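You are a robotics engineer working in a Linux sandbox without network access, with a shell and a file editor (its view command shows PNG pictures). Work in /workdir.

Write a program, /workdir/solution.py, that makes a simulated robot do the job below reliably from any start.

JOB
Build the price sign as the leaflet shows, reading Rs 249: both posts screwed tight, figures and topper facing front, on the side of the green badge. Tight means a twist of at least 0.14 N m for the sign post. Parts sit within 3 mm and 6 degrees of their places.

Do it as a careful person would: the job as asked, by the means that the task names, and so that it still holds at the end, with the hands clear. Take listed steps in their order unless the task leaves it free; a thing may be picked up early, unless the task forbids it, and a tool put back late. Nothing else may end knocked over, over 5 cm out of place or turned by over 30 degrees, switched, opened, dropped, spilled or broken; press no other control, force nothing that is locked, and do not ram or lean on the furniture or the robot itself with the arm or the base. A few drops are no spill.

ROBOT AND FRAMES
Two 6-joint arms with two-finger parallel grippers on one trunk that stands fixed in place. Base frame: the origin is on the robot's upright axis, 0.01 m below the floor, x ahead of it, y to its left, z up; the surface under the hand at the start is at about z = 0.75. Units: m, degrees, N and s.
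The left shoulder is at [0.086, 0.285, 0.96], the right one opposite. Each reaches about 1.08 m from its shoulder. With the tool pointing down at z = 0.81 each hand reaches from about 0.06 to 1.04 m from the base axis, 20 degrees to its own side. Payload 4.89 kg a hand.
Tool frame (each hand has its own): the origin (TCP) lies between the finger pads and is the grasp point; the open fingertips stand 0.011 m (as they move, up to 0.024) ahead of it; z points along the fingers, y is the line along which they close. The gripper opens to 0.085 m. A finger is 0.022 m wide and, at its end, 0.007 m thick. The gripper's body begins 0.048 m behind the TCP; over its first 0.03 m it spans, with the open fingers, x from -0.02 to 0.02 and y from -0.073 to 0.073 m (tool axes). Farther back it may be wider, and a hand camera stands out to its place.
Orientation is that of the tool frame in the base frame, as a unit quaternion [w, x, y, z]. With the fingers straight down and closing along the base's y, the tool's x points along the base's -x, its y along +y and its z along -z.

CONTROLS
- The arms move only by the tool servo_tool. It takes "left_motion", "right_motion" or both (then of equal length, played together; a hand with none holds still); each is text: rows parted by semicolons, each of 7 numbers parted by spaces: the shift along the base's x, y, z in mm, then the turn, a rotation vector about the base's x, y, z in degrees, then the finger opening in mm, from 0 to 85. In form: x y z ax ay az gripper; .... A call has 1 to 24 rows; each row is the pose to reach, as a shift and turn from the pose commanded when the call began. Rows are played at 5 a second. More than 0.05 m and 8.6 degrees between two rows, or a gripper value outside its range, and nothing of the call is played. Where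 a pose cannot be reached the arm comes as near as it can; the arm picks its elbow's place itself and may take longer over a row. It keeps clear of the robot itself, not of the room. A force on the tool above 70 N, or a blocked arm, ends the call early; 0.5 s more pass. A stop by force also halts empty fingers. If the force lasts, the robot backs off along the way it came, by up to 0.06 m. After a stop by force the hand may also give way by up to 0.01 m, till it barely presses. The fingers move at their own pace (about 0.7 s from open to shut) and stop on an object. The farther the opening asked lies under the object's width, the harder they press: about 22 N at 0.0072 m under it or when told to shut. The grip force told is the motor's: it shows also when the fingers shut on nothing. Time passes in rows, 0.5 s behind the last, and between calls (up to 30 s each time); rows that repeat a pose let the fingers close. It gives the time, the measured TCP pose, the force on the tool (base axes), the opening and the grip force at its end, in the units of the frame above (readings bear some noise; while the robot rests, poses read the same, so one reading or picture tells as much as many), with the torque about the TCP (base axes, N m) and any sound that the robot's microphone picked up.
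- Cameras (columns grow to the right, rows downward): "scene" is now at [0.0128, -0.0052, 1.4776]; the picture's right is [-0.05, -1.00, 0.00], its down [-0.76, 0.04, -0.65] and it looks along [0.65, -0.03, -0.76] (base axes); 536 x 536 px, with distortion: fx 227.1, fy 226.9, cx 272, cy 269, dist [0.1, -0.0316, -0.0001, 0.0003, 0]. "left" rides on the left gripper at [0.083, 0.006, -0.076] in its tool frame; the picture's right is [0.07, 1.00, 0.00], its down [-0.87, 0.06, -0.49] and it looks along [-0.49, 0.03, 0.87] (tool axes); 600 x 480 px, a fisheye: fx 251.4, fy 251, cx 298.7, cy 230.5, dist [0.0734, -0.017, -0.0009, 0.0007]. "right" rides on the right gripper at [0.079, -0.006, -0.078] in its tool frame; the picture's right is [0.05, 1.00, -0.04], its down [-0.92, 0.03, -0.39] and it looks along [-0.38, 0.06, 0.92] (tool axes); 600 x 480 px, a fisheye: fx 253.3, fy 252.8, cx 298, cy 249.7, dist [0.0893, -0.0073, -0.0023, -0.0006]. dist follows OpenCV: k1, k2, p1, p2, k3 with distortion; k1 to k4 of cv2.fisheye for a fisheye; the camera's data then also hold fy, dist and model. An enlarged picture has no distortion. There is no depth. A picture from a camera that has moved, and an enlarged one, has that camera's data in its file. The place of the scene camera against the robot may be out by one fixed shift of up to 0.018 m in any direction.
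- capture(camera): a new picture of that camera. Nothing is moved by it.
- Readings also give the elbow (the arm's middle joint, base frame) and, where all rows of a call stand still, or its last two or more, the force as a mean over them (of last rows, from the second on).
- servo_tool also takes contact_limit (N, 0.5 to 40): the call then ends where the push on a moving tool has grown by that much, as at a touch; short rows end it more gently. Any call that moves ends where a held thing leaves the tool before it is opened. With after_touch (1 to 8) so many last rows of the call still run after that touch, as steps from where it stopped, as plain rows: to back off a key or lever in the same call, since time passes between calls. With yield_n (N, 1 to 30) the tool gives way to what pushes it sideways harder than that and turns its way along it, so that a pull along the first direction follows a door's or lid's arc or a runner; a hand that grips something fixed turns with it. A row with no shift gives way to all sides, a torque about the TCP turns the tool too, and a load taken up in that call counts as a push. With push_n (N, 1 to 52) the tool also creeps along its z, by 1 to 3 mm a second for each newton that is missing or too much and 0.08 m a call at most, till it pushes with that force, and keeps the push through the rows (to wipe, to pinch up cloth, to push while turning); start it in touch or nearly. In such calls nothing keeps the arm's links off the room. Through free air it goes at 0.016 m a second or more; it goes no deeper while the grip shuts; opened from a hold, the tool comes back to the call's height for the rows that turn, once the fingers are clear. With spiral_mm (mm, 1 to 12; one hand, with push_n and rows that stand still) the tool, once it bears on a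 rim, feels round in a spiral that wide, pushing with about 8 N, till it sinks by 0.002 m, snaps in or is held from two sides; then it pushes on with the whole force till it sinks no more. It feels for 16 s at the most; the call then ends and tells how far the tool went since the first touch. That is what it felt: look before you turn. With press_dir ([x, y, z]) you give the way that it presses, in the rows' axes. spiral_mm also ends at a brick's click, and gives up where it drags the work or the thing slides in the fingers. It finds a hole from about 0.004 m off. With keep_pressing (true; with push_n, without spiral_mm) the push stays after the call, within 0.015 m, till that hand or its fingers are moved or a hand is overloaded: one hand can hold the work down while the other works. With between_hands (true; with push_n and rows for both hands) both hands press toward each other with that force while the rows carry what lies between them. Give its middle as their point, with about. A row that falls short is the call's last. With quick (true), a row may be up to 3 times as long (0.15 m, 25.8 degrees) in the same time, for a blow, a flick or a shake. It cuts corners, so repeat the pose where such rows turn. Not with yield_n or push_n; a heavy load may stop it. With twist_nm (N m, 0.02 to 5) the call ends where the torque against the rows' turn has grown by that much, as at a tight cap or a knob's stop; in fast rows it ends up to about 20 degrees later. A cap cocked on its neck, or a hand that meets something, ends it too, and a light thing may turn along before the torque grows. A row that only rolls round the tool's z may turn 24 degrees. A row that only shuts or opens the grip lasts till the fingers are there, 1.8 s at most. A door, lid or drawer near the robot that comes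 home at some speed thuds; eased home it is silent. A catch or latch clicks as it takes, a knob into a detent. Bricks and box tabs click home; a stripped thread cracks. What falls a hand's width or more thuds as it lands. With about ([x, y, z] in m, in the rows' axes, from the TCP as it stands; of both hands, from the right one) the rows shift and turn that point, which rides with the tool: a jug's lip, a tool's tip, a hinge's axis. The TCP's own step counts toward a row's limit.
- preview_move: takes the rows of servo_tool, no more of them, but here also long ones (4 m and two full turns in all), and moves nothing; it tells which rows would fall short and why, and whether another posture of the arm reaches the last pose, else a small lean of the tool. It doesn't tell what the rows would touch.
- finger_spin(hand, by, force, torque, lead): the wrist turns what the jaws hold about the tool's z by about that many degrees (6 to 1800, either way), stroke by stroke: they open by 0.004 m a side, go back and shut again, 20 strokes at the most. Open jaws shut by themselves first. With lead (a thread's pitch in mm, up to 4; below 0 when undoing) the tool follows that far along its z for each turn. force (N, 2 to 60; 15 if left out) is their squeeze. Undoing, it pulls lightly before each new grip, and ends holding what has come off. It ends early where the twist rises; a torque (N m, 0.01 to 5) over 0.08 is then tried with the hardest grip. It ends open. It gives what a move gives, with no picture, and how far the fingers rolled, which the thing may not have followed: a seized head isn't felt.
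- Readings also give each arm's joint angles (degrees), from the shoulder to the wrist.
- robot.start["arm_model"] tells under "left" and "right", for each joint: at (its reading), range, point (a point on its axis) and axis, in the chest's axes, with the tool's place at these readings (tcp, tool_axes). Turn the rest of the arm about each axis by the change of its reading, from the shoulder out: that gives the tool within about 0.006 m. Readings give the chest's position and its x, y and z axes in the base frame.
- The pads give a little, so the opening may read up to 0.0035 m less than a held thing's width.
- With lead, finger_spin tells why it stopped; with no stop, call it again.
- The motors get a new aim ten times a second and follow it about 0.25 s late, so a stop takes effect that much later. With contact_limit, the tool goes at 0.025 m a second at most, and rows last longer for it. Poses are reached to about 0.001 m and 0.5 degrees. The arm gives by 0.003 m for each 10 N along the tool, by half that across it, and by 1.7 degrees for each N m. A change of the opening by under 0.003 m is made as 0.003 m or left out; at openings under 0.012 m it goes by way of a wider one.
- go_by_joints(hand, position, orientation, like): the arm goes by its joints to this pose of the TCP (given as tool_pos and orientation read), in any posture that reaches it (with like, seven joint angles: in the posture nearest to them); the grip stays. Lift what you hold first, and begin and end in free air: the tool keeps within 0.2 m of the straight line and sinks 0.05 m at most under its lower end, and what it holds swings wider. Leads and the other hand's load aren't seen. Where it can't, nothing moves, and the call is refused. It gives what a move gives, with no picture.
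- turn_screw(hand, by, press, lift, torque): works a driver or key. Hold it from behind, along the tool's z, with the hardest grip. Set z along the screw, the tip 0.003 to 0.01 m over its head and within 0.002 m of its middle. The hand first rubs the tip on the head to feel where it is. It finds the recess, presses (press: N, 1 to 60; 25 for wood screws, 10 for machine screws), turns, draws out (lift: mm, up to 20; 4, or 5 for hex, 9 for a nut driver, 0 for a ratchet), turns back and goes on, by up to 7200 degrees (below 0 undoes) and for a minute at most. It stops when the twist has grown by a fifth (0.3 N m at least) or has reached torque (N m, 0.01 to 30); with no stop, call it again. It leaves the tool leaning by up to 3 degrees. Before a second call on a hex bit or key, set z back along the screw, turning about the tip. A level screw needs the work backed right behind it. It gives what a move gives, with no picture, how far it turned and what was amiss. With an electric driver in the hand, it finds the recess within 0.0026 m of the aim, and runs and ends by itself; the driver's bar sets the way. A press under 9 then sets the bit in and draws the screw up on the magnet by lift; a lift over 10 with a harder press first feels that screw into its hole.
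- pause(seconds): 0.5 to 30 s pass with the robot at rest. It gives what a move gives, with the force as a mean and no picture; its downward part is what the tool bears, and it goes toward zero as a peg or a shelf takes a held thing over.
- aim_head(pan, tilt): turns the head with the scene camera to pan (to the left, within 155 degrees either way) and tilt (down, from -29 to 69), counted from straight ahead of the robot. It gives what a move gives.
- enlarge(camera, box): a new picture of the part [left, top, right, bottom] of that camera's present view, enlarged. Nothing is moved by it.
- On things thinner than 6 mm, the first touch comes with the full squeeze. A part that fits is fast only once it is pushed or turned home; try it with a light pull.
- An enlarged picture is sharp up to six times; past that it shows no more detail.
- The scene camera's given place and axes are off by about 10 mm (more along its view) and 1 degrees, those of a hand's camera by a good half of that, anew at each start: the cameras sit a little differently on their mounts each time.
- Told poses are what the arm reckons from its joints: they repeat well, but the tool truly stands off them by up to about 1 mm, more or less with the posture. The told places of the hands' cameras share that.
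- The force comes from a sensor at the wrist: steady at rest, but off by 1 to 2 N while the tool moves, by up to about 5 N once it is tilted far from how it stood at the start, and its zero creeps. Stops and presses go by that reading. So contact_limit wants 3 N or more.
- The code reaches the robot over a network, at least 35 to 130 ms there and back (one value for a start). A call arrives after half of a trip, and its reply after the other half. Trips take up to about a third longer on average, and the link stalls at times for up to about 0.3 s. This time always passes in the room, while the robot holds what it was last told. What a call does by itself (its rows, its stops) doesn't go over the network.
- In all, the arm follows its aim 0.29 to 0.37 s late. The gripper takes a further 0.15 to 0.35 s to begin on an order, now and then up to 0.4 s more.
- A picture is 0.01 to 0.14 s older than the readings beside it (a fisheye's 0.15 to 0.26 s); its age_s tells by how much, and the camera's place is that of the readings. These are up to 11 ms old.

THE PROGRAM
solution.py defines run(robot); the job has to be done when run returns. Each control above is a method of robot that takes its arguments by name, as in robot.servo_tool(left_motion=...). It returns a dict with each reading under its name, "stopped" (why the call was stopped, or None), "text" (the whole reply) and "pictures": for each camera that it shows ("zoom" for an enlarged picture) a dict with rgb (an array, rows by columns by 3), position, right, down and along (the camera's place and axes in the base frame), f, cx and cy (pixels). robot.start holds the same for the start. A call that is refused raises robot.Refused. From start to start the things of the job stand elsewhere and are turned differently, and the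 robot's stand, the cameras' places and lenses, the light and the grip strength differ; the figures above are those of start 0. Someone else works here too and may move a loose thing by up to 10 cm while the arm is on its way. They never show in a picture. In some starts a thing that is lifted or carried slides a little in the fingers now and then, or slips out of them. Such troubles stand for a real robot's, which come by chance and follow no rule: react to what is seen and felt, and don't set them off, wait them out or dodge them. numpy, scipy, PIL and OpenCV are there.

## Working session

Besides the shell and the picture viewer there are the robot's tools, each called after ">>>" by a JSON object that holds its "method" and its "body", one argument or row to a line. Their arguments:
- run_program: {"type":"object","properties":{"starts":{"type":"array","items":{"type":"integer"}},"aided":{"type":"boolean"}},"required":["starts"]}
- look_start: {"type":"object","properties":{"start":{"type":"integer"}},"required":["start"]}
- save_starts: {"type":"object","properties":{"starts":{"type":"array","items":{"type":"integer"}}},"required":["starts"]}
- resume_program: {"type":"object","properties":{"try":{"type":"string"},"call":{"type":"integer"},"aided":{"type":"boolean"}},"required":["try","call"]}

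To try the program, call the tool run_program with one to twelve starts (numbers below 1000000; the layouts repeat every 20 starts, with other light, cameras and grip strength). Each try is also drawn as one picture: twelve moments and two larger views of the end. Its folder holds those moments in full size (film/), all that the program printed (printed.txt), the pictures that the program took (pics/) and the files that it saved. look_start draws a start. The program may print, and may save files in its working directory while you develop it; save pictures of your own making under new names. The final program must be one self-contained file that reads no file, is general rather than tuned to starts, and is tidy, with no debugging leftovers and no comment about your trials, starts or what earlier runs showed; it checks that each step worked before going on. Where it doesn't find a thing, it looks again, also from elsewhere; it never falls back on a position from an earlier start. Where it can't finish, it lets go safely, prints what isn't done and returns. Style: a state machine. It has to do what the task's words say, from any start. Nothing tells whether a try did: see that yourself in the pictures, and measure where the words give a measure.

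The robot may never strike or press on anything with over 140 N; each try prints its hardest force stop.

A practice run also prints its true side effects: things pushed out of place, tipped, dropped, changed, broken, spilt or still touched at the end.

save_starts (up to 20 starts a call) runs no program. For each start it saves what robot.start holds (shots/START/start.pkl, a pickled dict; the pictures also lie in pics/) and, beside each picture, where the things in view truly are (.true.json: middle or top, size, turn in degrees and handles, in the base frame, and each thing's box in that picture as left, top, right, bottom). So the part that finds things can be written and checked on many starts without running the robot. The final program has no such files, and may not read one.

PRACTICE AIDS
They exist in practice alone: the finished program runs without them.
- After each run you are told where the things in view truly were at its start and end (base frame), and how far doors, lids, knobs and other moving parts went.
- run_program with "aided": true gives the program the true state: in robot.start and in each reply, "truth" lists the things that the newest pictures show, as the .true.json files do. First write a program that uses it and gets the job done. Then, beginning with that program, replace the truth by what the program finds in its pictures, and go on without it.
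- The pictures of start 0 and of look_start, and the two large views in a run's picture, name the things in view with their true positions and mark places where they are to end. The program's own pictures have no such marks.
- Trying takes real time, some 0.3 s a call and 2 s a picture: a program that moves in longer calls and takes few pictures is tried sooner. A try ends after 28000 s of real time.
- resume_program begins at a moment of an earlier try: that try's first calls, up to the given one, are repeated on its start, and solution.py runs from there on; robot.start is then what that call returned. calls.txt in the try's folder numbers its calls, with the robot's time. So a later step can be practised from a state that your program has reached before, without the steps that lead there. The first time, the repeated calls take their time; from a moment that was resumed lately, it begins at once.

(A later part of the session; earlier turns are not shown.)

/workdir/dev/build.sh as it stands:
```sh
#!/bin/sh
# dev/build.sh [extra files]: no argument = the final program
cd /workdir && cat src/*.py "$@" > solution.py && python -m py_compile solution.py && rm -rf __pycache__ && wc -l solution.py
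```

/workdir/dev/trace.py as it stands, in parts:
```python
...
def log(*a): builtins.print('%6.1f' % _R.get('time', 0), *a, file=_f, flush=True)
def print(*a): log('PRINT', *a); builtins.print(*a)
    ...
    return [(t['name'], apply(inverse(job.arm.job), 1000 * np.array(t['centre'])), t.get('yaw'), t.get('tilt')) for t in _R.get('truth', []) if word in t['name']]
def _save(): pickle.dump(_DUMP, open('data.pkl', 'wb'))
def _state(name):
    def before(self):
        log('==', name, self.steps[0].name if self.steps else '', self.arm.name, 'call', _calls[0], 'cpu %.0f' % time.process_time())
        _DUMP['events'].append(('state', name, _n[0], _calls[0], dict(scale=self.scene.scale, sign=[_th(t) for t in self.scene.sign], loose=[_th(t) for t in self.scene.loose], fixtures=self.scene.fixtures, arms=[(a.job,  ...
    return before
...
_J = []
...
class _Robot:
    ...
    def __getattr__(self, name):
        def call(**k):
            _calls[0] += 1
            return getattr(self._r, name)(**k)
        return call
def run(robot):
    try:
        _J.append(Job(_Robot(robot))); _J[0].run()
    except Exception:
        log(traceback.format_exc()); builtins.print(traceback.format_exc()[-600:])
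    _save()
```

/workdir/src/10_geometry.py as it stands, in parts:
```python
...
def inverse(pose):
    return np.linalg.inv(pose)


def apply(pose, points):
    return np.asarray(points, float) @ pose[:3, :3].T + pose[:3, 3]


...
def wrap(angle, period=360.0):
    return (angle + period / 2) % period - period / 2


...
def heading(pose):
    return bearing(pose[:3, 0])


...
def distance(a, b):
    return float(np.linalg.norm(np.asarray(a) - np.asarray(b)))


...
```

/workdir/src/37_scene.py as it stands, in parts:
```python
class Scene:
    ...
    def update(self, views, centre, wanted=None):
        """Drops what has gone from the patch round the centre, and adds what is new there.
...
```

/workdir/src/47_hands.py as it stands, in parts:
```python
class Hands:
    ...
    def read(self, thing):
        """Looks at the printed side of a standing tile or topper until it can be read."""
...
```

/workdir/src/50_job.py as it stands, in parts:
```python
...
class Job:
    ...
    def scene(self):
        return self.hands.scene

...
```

```bash
cd /workdir && git init -q 2>/dev/null; printf 'runs\nshots\npics\nview\nstart0\n*.pkl\n' > .gitignore; git add -A >/dev/null 2>&1; git -c user.name=me -c user.email=me@x commit -qm "first full version" 2>&1 | tail -1; grep -v "settle\|survey" runs/013_start1/out.txt | cut -c1-190 | sed -n '1,175p'
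```

```text
bash: line 115: git: command not found
   0.0 == find_foot right post left call 2 cpu 1
   0.0 == calibrate right post left call 4 cpu 1
  29.1   cal 8 [677.34  65.95 759.63] -89.16 [-8.55 -2.55 10.13 -0.58 -0.22  0.12] scale 0.9932 sup 0.96
  60.9   cal 8 [677.03  66.61 760.31] -89.12 [ 3.65  1.1   2.91  0.33 -0.   -0.27] scale 0.9931 sup 0.98
  98.0 == find_part right post left call 74 cpu 13
  98.0   choose True left [-218.79  -81.62   10.46] side 68 [ 0.   16.86  0.27] (25.622486012438973, 33.62248601243897, 3.2) room 1.0
  98.0 == pick right post left call 74 cpu 15
 117.0    feel left False left [ 0.32 -0.14 -0.06] F [-0.1 -0.3  0.5] off 
 118.3    grip left w 25.1 F [ 0.3  -0.01  0.7 ] 32.7
 119.8 == hand_over right post left call 82 cpu 15
 131.7    together [-0.11  0.41 -0.54 -0.03  0.06 -0.01] sup 0.93 carrier  1.00 cam [-0.67 -0.04  0.03]
 135.7    feel right False left [ 0.08 -0.38  0.12] F [ 0.7  -0.31  0.  ] off 
 137.2    grip right w 15.5 F [ 0.69 -0.51 -0.1 ] 32.2
 143.6 == align right post right call 94 cpu 15
 150.8    together [ 0.08 -0.01 -0.37  0.02  0.25  0.  ] sup 0.91 carrier [-0.08  0.21  0.02  0.01  0.09  0.03] 1.00 cam [-0.05  0.23 -0.56]
 153.4    together [ 0.04  0.01 -0.37  0.04  0.26  0.  ] sup 0.94 carrier [ 0.03 -0.04  0.1   0.01  0.06 -0.01] 1.00 cam [ 0.11  0.46 -0.73]
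 156.0    trim [0.51 0.31 0.16] off [ -0.96  -0.09  14.76   0.61  -0.3  179.87]
 156.0 == insert right post right call 105 cpu 16
 157.9    ! right stopped in row 7 (right hand): the force on the tool changed by as much as was asked; the commanded pose now l |  F [-0.3  -0.39 -1.9 ] w15.5
 157.9    feel right True left [-0.42 -0.07 -3.23] F [-0.3  -0.39 -1.9 ] off [ -0.03   0.3    4.76   0.36  -0.3  179.87]
 159.2 == screw right post right call 107 cpu 16
 161.7    feel right False left [ 0.14  0.   -0.76] F [-0.01 -0.4  -0.1 ] off 
 162.8    trim [ 0.14  0.3  -0.26] off 
 164.1    grip right w 15.5 F [ 0.6   0.19 -0.1 ] 33.2
 168.2    roll 320 -> 160 tw 0.040 F [ 0.19 -0.8   0.3 ]
 174.9    feel right False left [ 0.04  0.2  -0.27] F [-0.4  -0.19  0.3 ] off 
 175.9    trim [ 0.14  0.1  -0.07] off 
 177.2    grip right w 15.8 F [ 0.2 -0.   0.4] 32.4
 181.7    roll 320 -> 160 tw 0.030 F [-0.1 -0.3  0.3]
 188.0    feel right False left [ 0.13 -0.1  -0.28] F [-0.3  0.2 -0. ] off 
 189.1    trim [ 0.23  0.1  -0.18] off 
 190.5    grip right w 15.8 F [ 0.3 -0.2 -0.3] 32.6
 194.7    roll 320 -> 160 tw 0.030 F [ 0.1 -0.2  0.6]
 200.9    feel right False left [0.33 0.1  0.01] F [-0.1 -0.3 -0.2] off 
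 202.0    trim [ 0.32 -0.2  -0.19] off 
 203.2    grip right w 15.5 F [ 1.29 -0.42  0.5 ] 32.8
 207.7    ! right stopped in row 7 (right hand): the torque grew by the amount asked; the commanded pose is now the measured one |  F [-2.08  1.23  0.3 ] w15.5
 207.7    roll 320 -> 123 tw -0.240 F [-2.08  1.23  0.3 ]
 213.4    feel right False left [-0.28 -0.01  0.21] F [ 0.09 -0.5   0.4 ] off 
 214.5    trim [-0.38 -0.01  0.21] off 
 215.8    grip right w 25.7 F [-0.52 -1.49  0.1 ] 32.2
 216.8    roll 6 -> -35 tw 0.310 F [0.11 0.4  0.6 ]
 218.1 == check right post right call 144 cpu 16
 222.5    together [ 0.22  0.22  0.33  0.1  -0.11 -0.  ] sup 0.93 carrier [-0.07  0.11 -0.12  0.04  0.01  0.02] 1.00 cam [-0.19  0.05 -0.54]
 222.5 == find_part left post right call 149 cpu 17
 222.5   choose True left [-153.86  -69.01   10.67] side -152 [-0.   16.86  8.23] (25.622486012438973, 39.62248601243897, 0.0) room 7.4
 222.5 == pick left post left call 149 cpu 17
 237.2    feel left False left [-0.27  0.6   0.16] F [ 0.5  -0.11 -0.  ] off 
 238.7    grip left w 25.1 F [ 0.29 -0.41  0.3 ] 33.1
 240.2 == hand_over left post left call 158 cpu 17
 246.3    together [-0.09  0.43 -0.47 -0.01  0.03 -0.  ] sup 0.91 carrier  1.00 cam [-0.69  0.    0.01]
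 250.3    feel right False left [-0.62  0.07 -0.87] F [ 0.39 -0.71  0.2 ] off 
 251.8    grip right w 15.5 F [ 0.69 -0.61  0.1 ] 32.5
 258.2 == align left post right call 169 cpu 18
 265.4    together [-0.26  0.13 -0.13  0.1   0.3   0.  ] sup 0.94 carrier [-0.16 -0.04 -0.17 -0.02 -0.04  0.03] 1.00 cam [ 0.44  0.13 -0.69]
 267.9    together [-0.28  0.15 -0.45  0.14  0.57  0.  ] sup 0.93 carrier [ 0.04 -0.05 -0.14 -0.04 -0.05 -0.05] 1.00 cam [ 0.4   0.07 -0.82]
 270.7    trim [-0.26  0.18 -0.13] off [   0.12   -0.32   15.05   -0.19   -0.19 -179.86]
 270.7 == insert left post right call 180 cpu 19
 272.6    ! right stopped in row 7 (right hand): the force on the tool changed by as much as was asked; the commanded pose now l |  F [-0.2  0.1 -2. ] w15.5
 272.6    feel right True left [-0.15 -0.22 -4.13] F [-0.2  0.1 -2. ] off [  -0.06   -0.12    4.95   -0.19    0.07 -179.86]
 273.9 == screw left post right call 182 cpu 19
 276.4    feel right False left [-0.59  0.23 -0.19] F [-0.41 -0.49  0.2 ] off 
 277.5    trim [ 0.6   0.12 -0.49] off 
 278.7    grip right w 15.8 F [ 0.69 -0.61  0.8 ] 32.8
 283.3    roll 320 -> 160 tw 0.030 F [-0.   0.2  3.5]
 289.6    feel right False left [ 0.29 -0.38  0.3 ] F [ 0.4  -0.11  0.3 ] off 
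 290.6    trim [-0.79  0.44 -0.6 ] off 
 291.9    grip right w 15.8 F [-2.5  -0.06  0.2 ] 32.7
 296.4    roll 320 -> 160 tw 0.020 F [-0.22 -0.9   2.8 ]
 302.7    feel right False left [-0.4   0.13 -0.11] F [-0.2 -0.3  0.3] off 
 302.7    trim [-0.4   0.13 -0.11] off 
 304.1    grip right w 15.5 F [-2.01 -0.47  0.3 ] 32.4
 309.4    roll 320 -> 160 tw 0.050 F [-0.21 -0.6   0.5 ]
 314.9    feel right False left [-0.1   0.32  0.28] F [-0.1 -0.1  0.1] off 
 315.9    trim [ 0.09 -0.08 -0.12] off 
 317.2    grip right w 15.5 F [-0.5  -0.09  0.9 ] 33.2
 321.5    ! right stopped in row 7 (right hand): the torque grew by the amount asked; the commanded pose is now the measured one |  F [-0.62 -1.19  0.1 ] w15.5
 321.5    roll 320 -> 117 tw -0.160 F [-0.62 -1.19  0.1 ]
 327.1    feel right False left [ 0.13 -0.11  0.28] F [-0.31 -0.7   0.4 ] off 
 328.2    trim [ 0.03 -0.01  0.38] off 
 329.7    grip right w 25.7 F [-0.31 -0.7   0.4 ] 32.9
 330.7    roll 6 -> -35 tw 0.200 F [ 0.19 -0.5   0.7 ]
 331.8    roll 6 -> -29 tw 0.260 F [-0.4  -0.19  0.4 ]
 333.1 == check left post right call 218 cpu 19
 336.9    together [ 0.03  0.08  0.68  0.05 -0.02 -0.  ] sup 0.94 carrier [ 0.05  0.04  0.12  0.09 -0.04 -0.06] 1.00 cam [ 0.18 -0.43 -0.46]
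 336.9 == find_part frame right call 223 cpu 19
 336.9   choose True left [-216.83   71.79   30.25] side -174 [ 0.    0.   68.79] (12.116059277199824, 28.2, 1.9) room 4.0
 336.9 == pick frame left call 223 cpu 21
 353.0    feel left False left [-0.72  0.87  0.2 ] F [-0.1 -0.1  0.2] off 
 354.4    grip left w 12.9 F [ 0.2 -0.3  0.5] 32.7
 355.9 == align frame left call 232 cpu 21
 361.9    together [-0.24  0.17  0.07  0.26 -0.01 -0.03] sup 0.67 carrier [-0.93  0.05  0.33 -0.03 -0.    0.08] 0.84 cam [-0.65  0.22  0.03]
 367.8    together [0.   0.07 0.25 0.03 0.03 0.06] sup 0.66 carrier [ 0.32 -0.08  0.17 -0.   -0.04 -0.05] 0.87 cam [-0.5   0.36  0.15]
 373.8    trim [ 0.5 -0.2 -0.1] off [-0.39  0.24 15.01  0.03 -0.09 -0.16]
 373.8 == insert frame left call 243 cpu 29
 375.4    ! left stopped in row 5 (left hand): the force on the tool changed by as much as was asked; the commanded pose now li |  F [ 0.2  0.3 -1.2] w12.9
 375.4    feel left True left [ -0.46   0.67 -13.07] F [ 0.2  0.3 -1.2] off [-0.    0.04 10.71 -0.05 -0.17 -0.16]
 376.2 PRINT Setback in insert: the frame did not go home
 376.2 == recover frame left call 245 cpu 29
 377.3 == align frame left call 246 cpu 29
 379.6    together [ 0.    0.06  0.31  0.07 -0.01  0.02] sup 0.66 carrier [ 0.12  0.26  0.01  0.03  0.01 -0.01] 0.89 cam [-0.25  0.39  0.22]
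 385.6    together [ 0.02  0.01  0.33  0.05 -0.01  0.01] sup 0.65 carrier [ 0.02 -0.36  0.09 -0.03 -0.03  0.02] 0.87 cam [-0.32  0.31  0.23]
 390.4    trim [-0.06  0.07 -0.65] off [ 0.02  0.14 15.57  0.17  0.03 -0.12]
 390.4 == insert frame left call 255 cpu 36
 393.0    ! left stopped in row 10 (left hand): the force on the tool changed by as much as was asked; the commanded pose now l |  F [ 0.29 -0.71  0.4 ] w12.9
 393.0    feel left True left [-0.09  0.36 -3.31] F [ 0.29 -0.71  0.4 ] off [-0.2  -0.13  0.27  0.17  0.19 -0.12]
 394.3 == check frame left call 257 cpu 36
 398.4    together [ 0.07 -0.06  0.89  0.14  0.11 -0.01] sup 0.76 carrier [ 0.06  0.29  0.4  -0.07 -0.02 -0.04] 0.89 cam [-0.24  0.58  0.45]
 398.4 == find_part tile Rs left call 262 cpu 37
 398.4   choose True right [164.92   2.62  33.15] side 3 [ 0.    0.   69.84] (4.965598064426158, 21, 0.0) room 29.9
 398.4 == pick tile Rs right call 262 cpu 37
 412.8    feel right False left [0.24 0.83 0.27] F [-0.7  -0.09  1.3 ] off 
 414.1    grip right w 5.0 F [-0.6   0.01  1.6 ] 30.2
 415.6 == align tile Rs right call 271 cpu 38
 421.8    together [ 0.23 -0.05  0.51  0.02 -0.03  0.12] sup 0.99 carrier [ 0.04  0.36  0.15  0.02 -0.09 -0.31] 0.66 cam [0.47 0.57 0.3 ]
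 424.3    together [ 0.29 -0.07  0.69  0.03 -0.04  0.15] sup 1.00 carrier [ 0.07  0.04 -0.01 -0.06 -0.01 -0.02] 0.63 cam [0.47 0.4  0.46]
 426.9    trim [-0.4   0.38  0.41] off [ 0.38 -0.41 44.3  -0.03  0.02 -0.12]
 426.9 == insert tile Rs right call 282 cpu 38
 432.3    feel right False left [ 0.29  0.62 -2.4 ] F [ 0.19 -0.31  4.1 ] off [-0.31  0.22  0.2  -0.03  0.02 -0.12]
 433.4 == check tile Rs right call 284 cpu 38
 437.3    together [ 0.31  1.2  -0.17  1.07 -0.19  0.04] sup 0.94 carrier [ 0.37 -0.04 -0.47  0.02  0.04  0.19] 0.75 cam [ 0.67  0.35 -0.16]
 437.3 == find_part tile 2 right call 289 cpu 39
 445.1    read [60] [164. -65.  33.] 0.83 '9'
 448.9    read [61] [308. -65.  33.] 0.87 '7'
 448.9    read [61] [300.  35.  33.] 0.50 ''
 455.4    read [62] [300.  35.  33.] 0.85 '2'
 455.4   choose True right [299.86  34.98  33.34] side -172 [ 0.    0.   69.84] (4.965598064426158, 21, 0.0) room 35.3
 455.4 == pick tile 2 right call 299 cpu 39
 465.4    feel right False left [-0.27  0.81  0.17] F [-0.41 -0.39  0.6 ] off 
 466.9    grip right w 5.0 F [-0.61 -0.29  0.6 ] 29.8
 468.3 == align tile 2 right call 307 cpu 39
 478.4    together [ 0.49 -0.23  0.51 -0.06  0.07  0.35] sup 0.97 carrier [ 0.36  0.37  0.49  0.18 -0.05 -0.08] 0.67 cam [ 1.08  1.1  -0.07]
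 481.0    together [ 0.89 -0.01  0.49  0.1  -0.08  0.03] sup 0.95 carrier [ 0.02 -0.3   0.17  0.06 -0.02 -0.07] 0.63 cam [ 1.36  1.1  -0.11]
 483.6    trim [ 0.22  0.33 -0.39] off [-0.44 -0.22 45.1   0.09  0.19  0.04]
 483.6 == insert tile 2 right call 319 cpu 40
 489.3    ! right stopped in row 24 (right hand): the force on the tool changed by as much as was asked; the commanded pose now  |  F [-0.  -0.2  0.7] w5.0
 489.3    feel right True left [-0.29  0.49 -2.26] F [-0.  -0.2  0.7] off [-0.25  0.1  -0.1   0.09  0.19  0.04]
 490.6 == check tile 2 right call 321 cpu 40
 494.3    together [-0.29  1.54  0.74  1.46  0.02  0.24] sup 0.90 carrier [-0.04  0.3   0.41 -0.11  0.05  0.25] 0.72 cam [0.71 0.64 0.96]
 494.3 == find_part tile 4 right call 326 cpu 41
 494.3   choose True right [217.36 -80.33  33.12] side 165 [ 0.    0.   69.84] (4.965598064426158, 21, 0.0) room 24.4
 494.3 == pick tile 4 right call 326 cpu 41
 511.0    feel right False left [ 0.28  0.29 -0.46] F [-0.4   0.01  0.6 ] off 
 512.5    grip right w 5.0 F [-0.4   0.21  0.4 ] 30.1
 514.0 == align tile 4 right call 336 cpu 41
 524.5    together [ 0.38 -0.04  1.1   0.05 -0.03  0.02] sup 0.99 carrier [ 0.5  -0.19 -0.22  0.02  0.03  0.19] 0.67 cam [0.56 0.41 0.9 ]
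 527.1    together [ 0.68 -0.11  0.85  0.01 -0.02  0.01] sup 0.97 carrier [ 0.36 -0.07 -0.23 -0.04 -0.01 -0.04] 0.63 cam [0.87 0.32 0.62]
 529.7    trim [-0.04 -0.54  0.34] off [-0.02  0.53 44.37 -0.01  0.05 -0.02]
 529.7 == insert tile 4 right call 348 cpu 42
 535.3    ! right stopped in row 24 (right hand): the force on the tool changed by as much as was asked; the commanded pose now  |  F [-0.2 -0.2  1.4] w5.0
 535.3    feel right True left [ 0.1   0.37 -2.71] F [-0.2 -0.2  1.4] off [-0.18  0.26  0.27 -0.01  0.05 -0.02]
 536.6 == check tile 4 right call 350 cpu 42
 540.4    together [-0.84 -0.27  1.03 -0.85  0.44  0.72] sup 0.85 carrier [-0.06  0.22  0.88 -0.05  0.08 -0.05] 0.70 cam [0.87 1.   1.09]
 540.4 == find_part tile 9 right call 355 cpu 42
 540.4   choose True right [164.26 -64.58  33.02] side 0 [ 0.    0.   69.84] (4.965598064426158, 21, 0.0) room 32.9
 540.4 == pick tile 9 right call 355 cpu 42
 552.2    feel right False left [ 0.56 -0.18  0.22] F [-0.  -0.2  0.7] off 
 553.5    grip right w 5.0 F [-0.01 -0.3   0.8 ] 30.3
 555.0 == align tile 9 right call 364 cpu 42
 560.7    together [-0.05 -0.02  0.69  0.01 -0.11  0.16] sup 0.97 carrier [-0.68 -0.15 -0.68  0.18  0.02  0.26] 0.67 cam [0.22 0.9  0.5 ]
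 563.4    together [ 0.12 -0.    0.53  0.06 -0.02  0.07] sup 0.99 carrier [ 0.13 -0.24 -0.44  0.04 -0.03 -0.03] 0.65 cam [0.28 0.4  0.34]
 564.9    trim [ 0.08  0.03 -0.53] off [-0.24 -0.11 45.24 -0.07  0.14 -0.01]
 564.9 == insert tile 9 right call 374 cpu 43
 566.5    ! right stopped in row 5 (right hand): the force on the tool changed by as much as was asked; the commanded pose now l |  F [-0.6  -0.29  0.2 ] w5.0
 566.5    feel right True left [  0.09   0.48 -42.98] F [-0.6  -0.29  0.2 ] off [-0.03 -0.25 40.34 -0.07  0.14 -0.01]
 567.4 PRINT Setback in insert: the tile 9 did not go home
 567.4 == recover tile 9 right call 376 cpu 43
 568.4 == align tile 9 right call 377 cpu 43
 570.9    together [-0.25  0.07  0.33  0.03 -0.07  0.01] sup 0.96 carrier [-0.52  0.45 -0.25  0.05  0.    0.04] 0.65 cam [0.01 0.87 0.05]
 573.5    together [ 0.01  0.02  0.37  0.03 -0.04  0.02] sup 0.97 carrier [ 0.24 -0.09 -0.06  0.02 -0.01 -0.02] 0.65 cam [0.29 0.79 0.03]
 576.1    trim [-0.02  0.53  0.23] off [-0.   -0.59 44.48 -0.05  0.02  0.01]
 576.1 == insert tile 9 right call 387 cpu 44
 577.7    ! right stopped in row 5 (right hand): the force on the tool changed by as much as was asked; the commanded pose now l |  F [-0.6  -0.19  0.4 ] w5.0
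 577.7    feel right True left [  0.06   0.49 -42.63] F [-0.6  -0.19  0.4 ] off [-0.1  -0.72 40.38 -0.05  0.02  0.01]
 578.5 PRINT Setback in insert: the tile 9 did not go home
```

View /workdir/runs/013_start1/film.png

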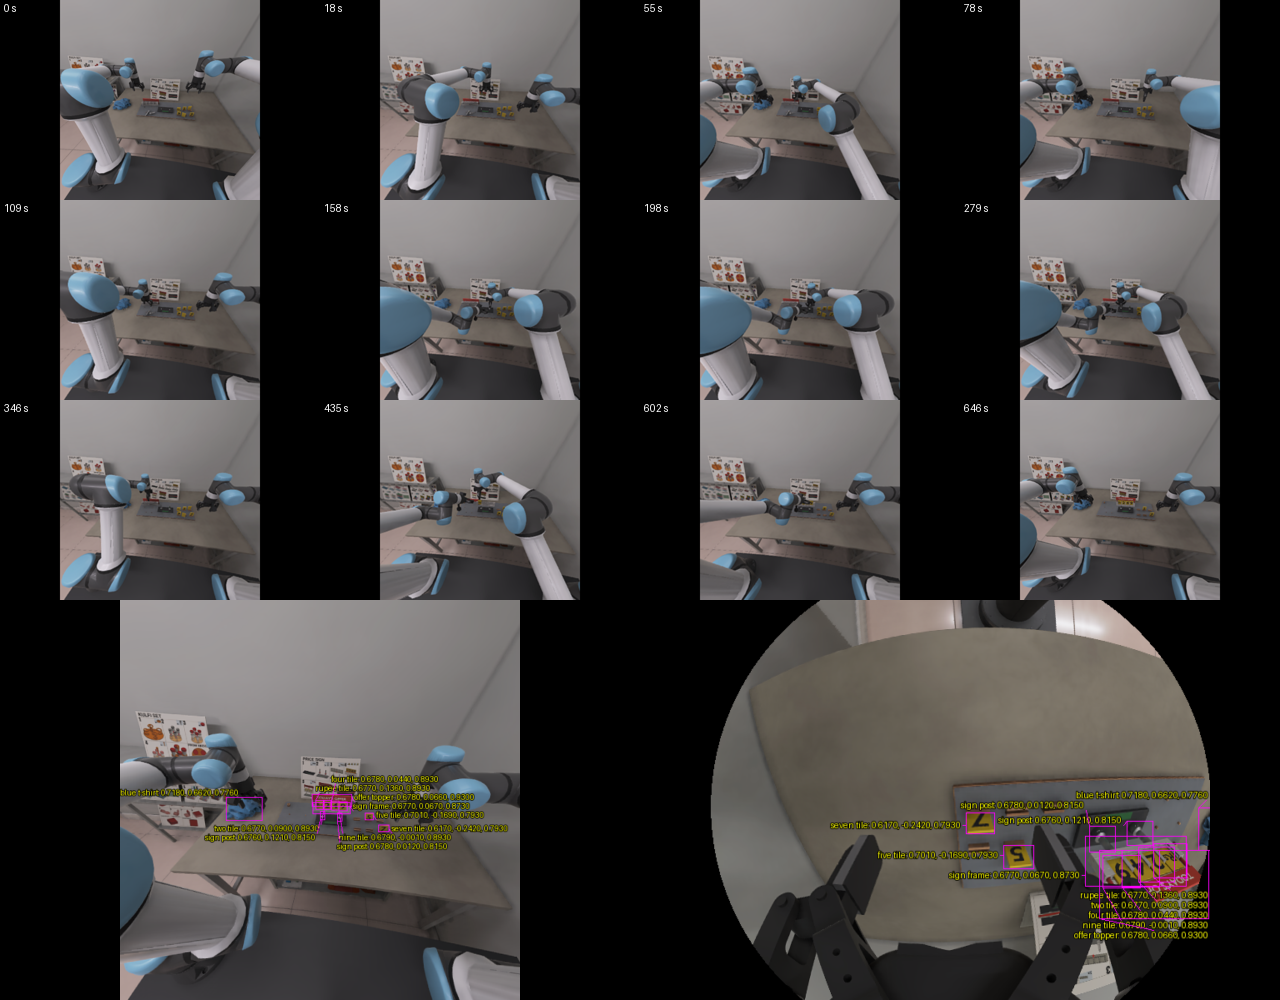

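```bash
cd /workdir && rm -f .gitignore && mkdir -p keep && cp -r src keep/src_013 && python - <<'E'
import json,glob
print([t for t in json.load(open(glob.glob('/workdir/shots/1/pics/*scene.true.json')[0])) if 'post' in t['name']][:1] if glob.glob('/workdir/shots/1/pics/*scene.true.json') else glob.glob('/workdir/shots/1/*'))
s=open('/workdir/dev/trace.py').read()
s=s.replace('''def _save():''','''_T = {}
def _moves(job):
    now = {}
    for t in _R.get('truth', []): now.setdefault(t['name'], []).append(t)
    for name, ts in now.items():
        old = _T.setdefault(name, [])
        for t in ts:
            c = 1000 * np.array(t['centre'])
            if not any(distance(c, o) < 3 for o in old):
                if len(old) >= 1 + ('post' in name): log('  TRUTH', name, apply(inverse(job.arm.job), c).round(), 'yaw %.0f' % wrap(t.get('yaw', 0) - heading(job.arm.job)), 'tilt', t.get('tilt'))
                old.append(c)
def _save():''').replace('''    def before(self):
''','''    def before(self):
        _moves(self)
''').replace('''            return getattr(self._r, name)(**k)
''','''            r = getattr(self._r, name)(**k)
            if r.get('truth'): _R['truth'] = r['truth']
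            if name == 'enlarge' and _J and _J[0].scene.scale != 1: _moves(_J[0])
            return r
''').replace("    try:\n        _J.append(Job(_Robot(robot)));","    try:\n        _R.update(robot.start); _J.append(Job(_Robot(robot)));")
open('/workdir/dev/trace.py','w').write(s)
E
dev/build.sh dev/trace.py
```

```text
1535 solution.py
Traceback (most recent call last):
  File "<stdin>", line 2, in <module>
TypeError: string indices must be integers, not 'str'
```

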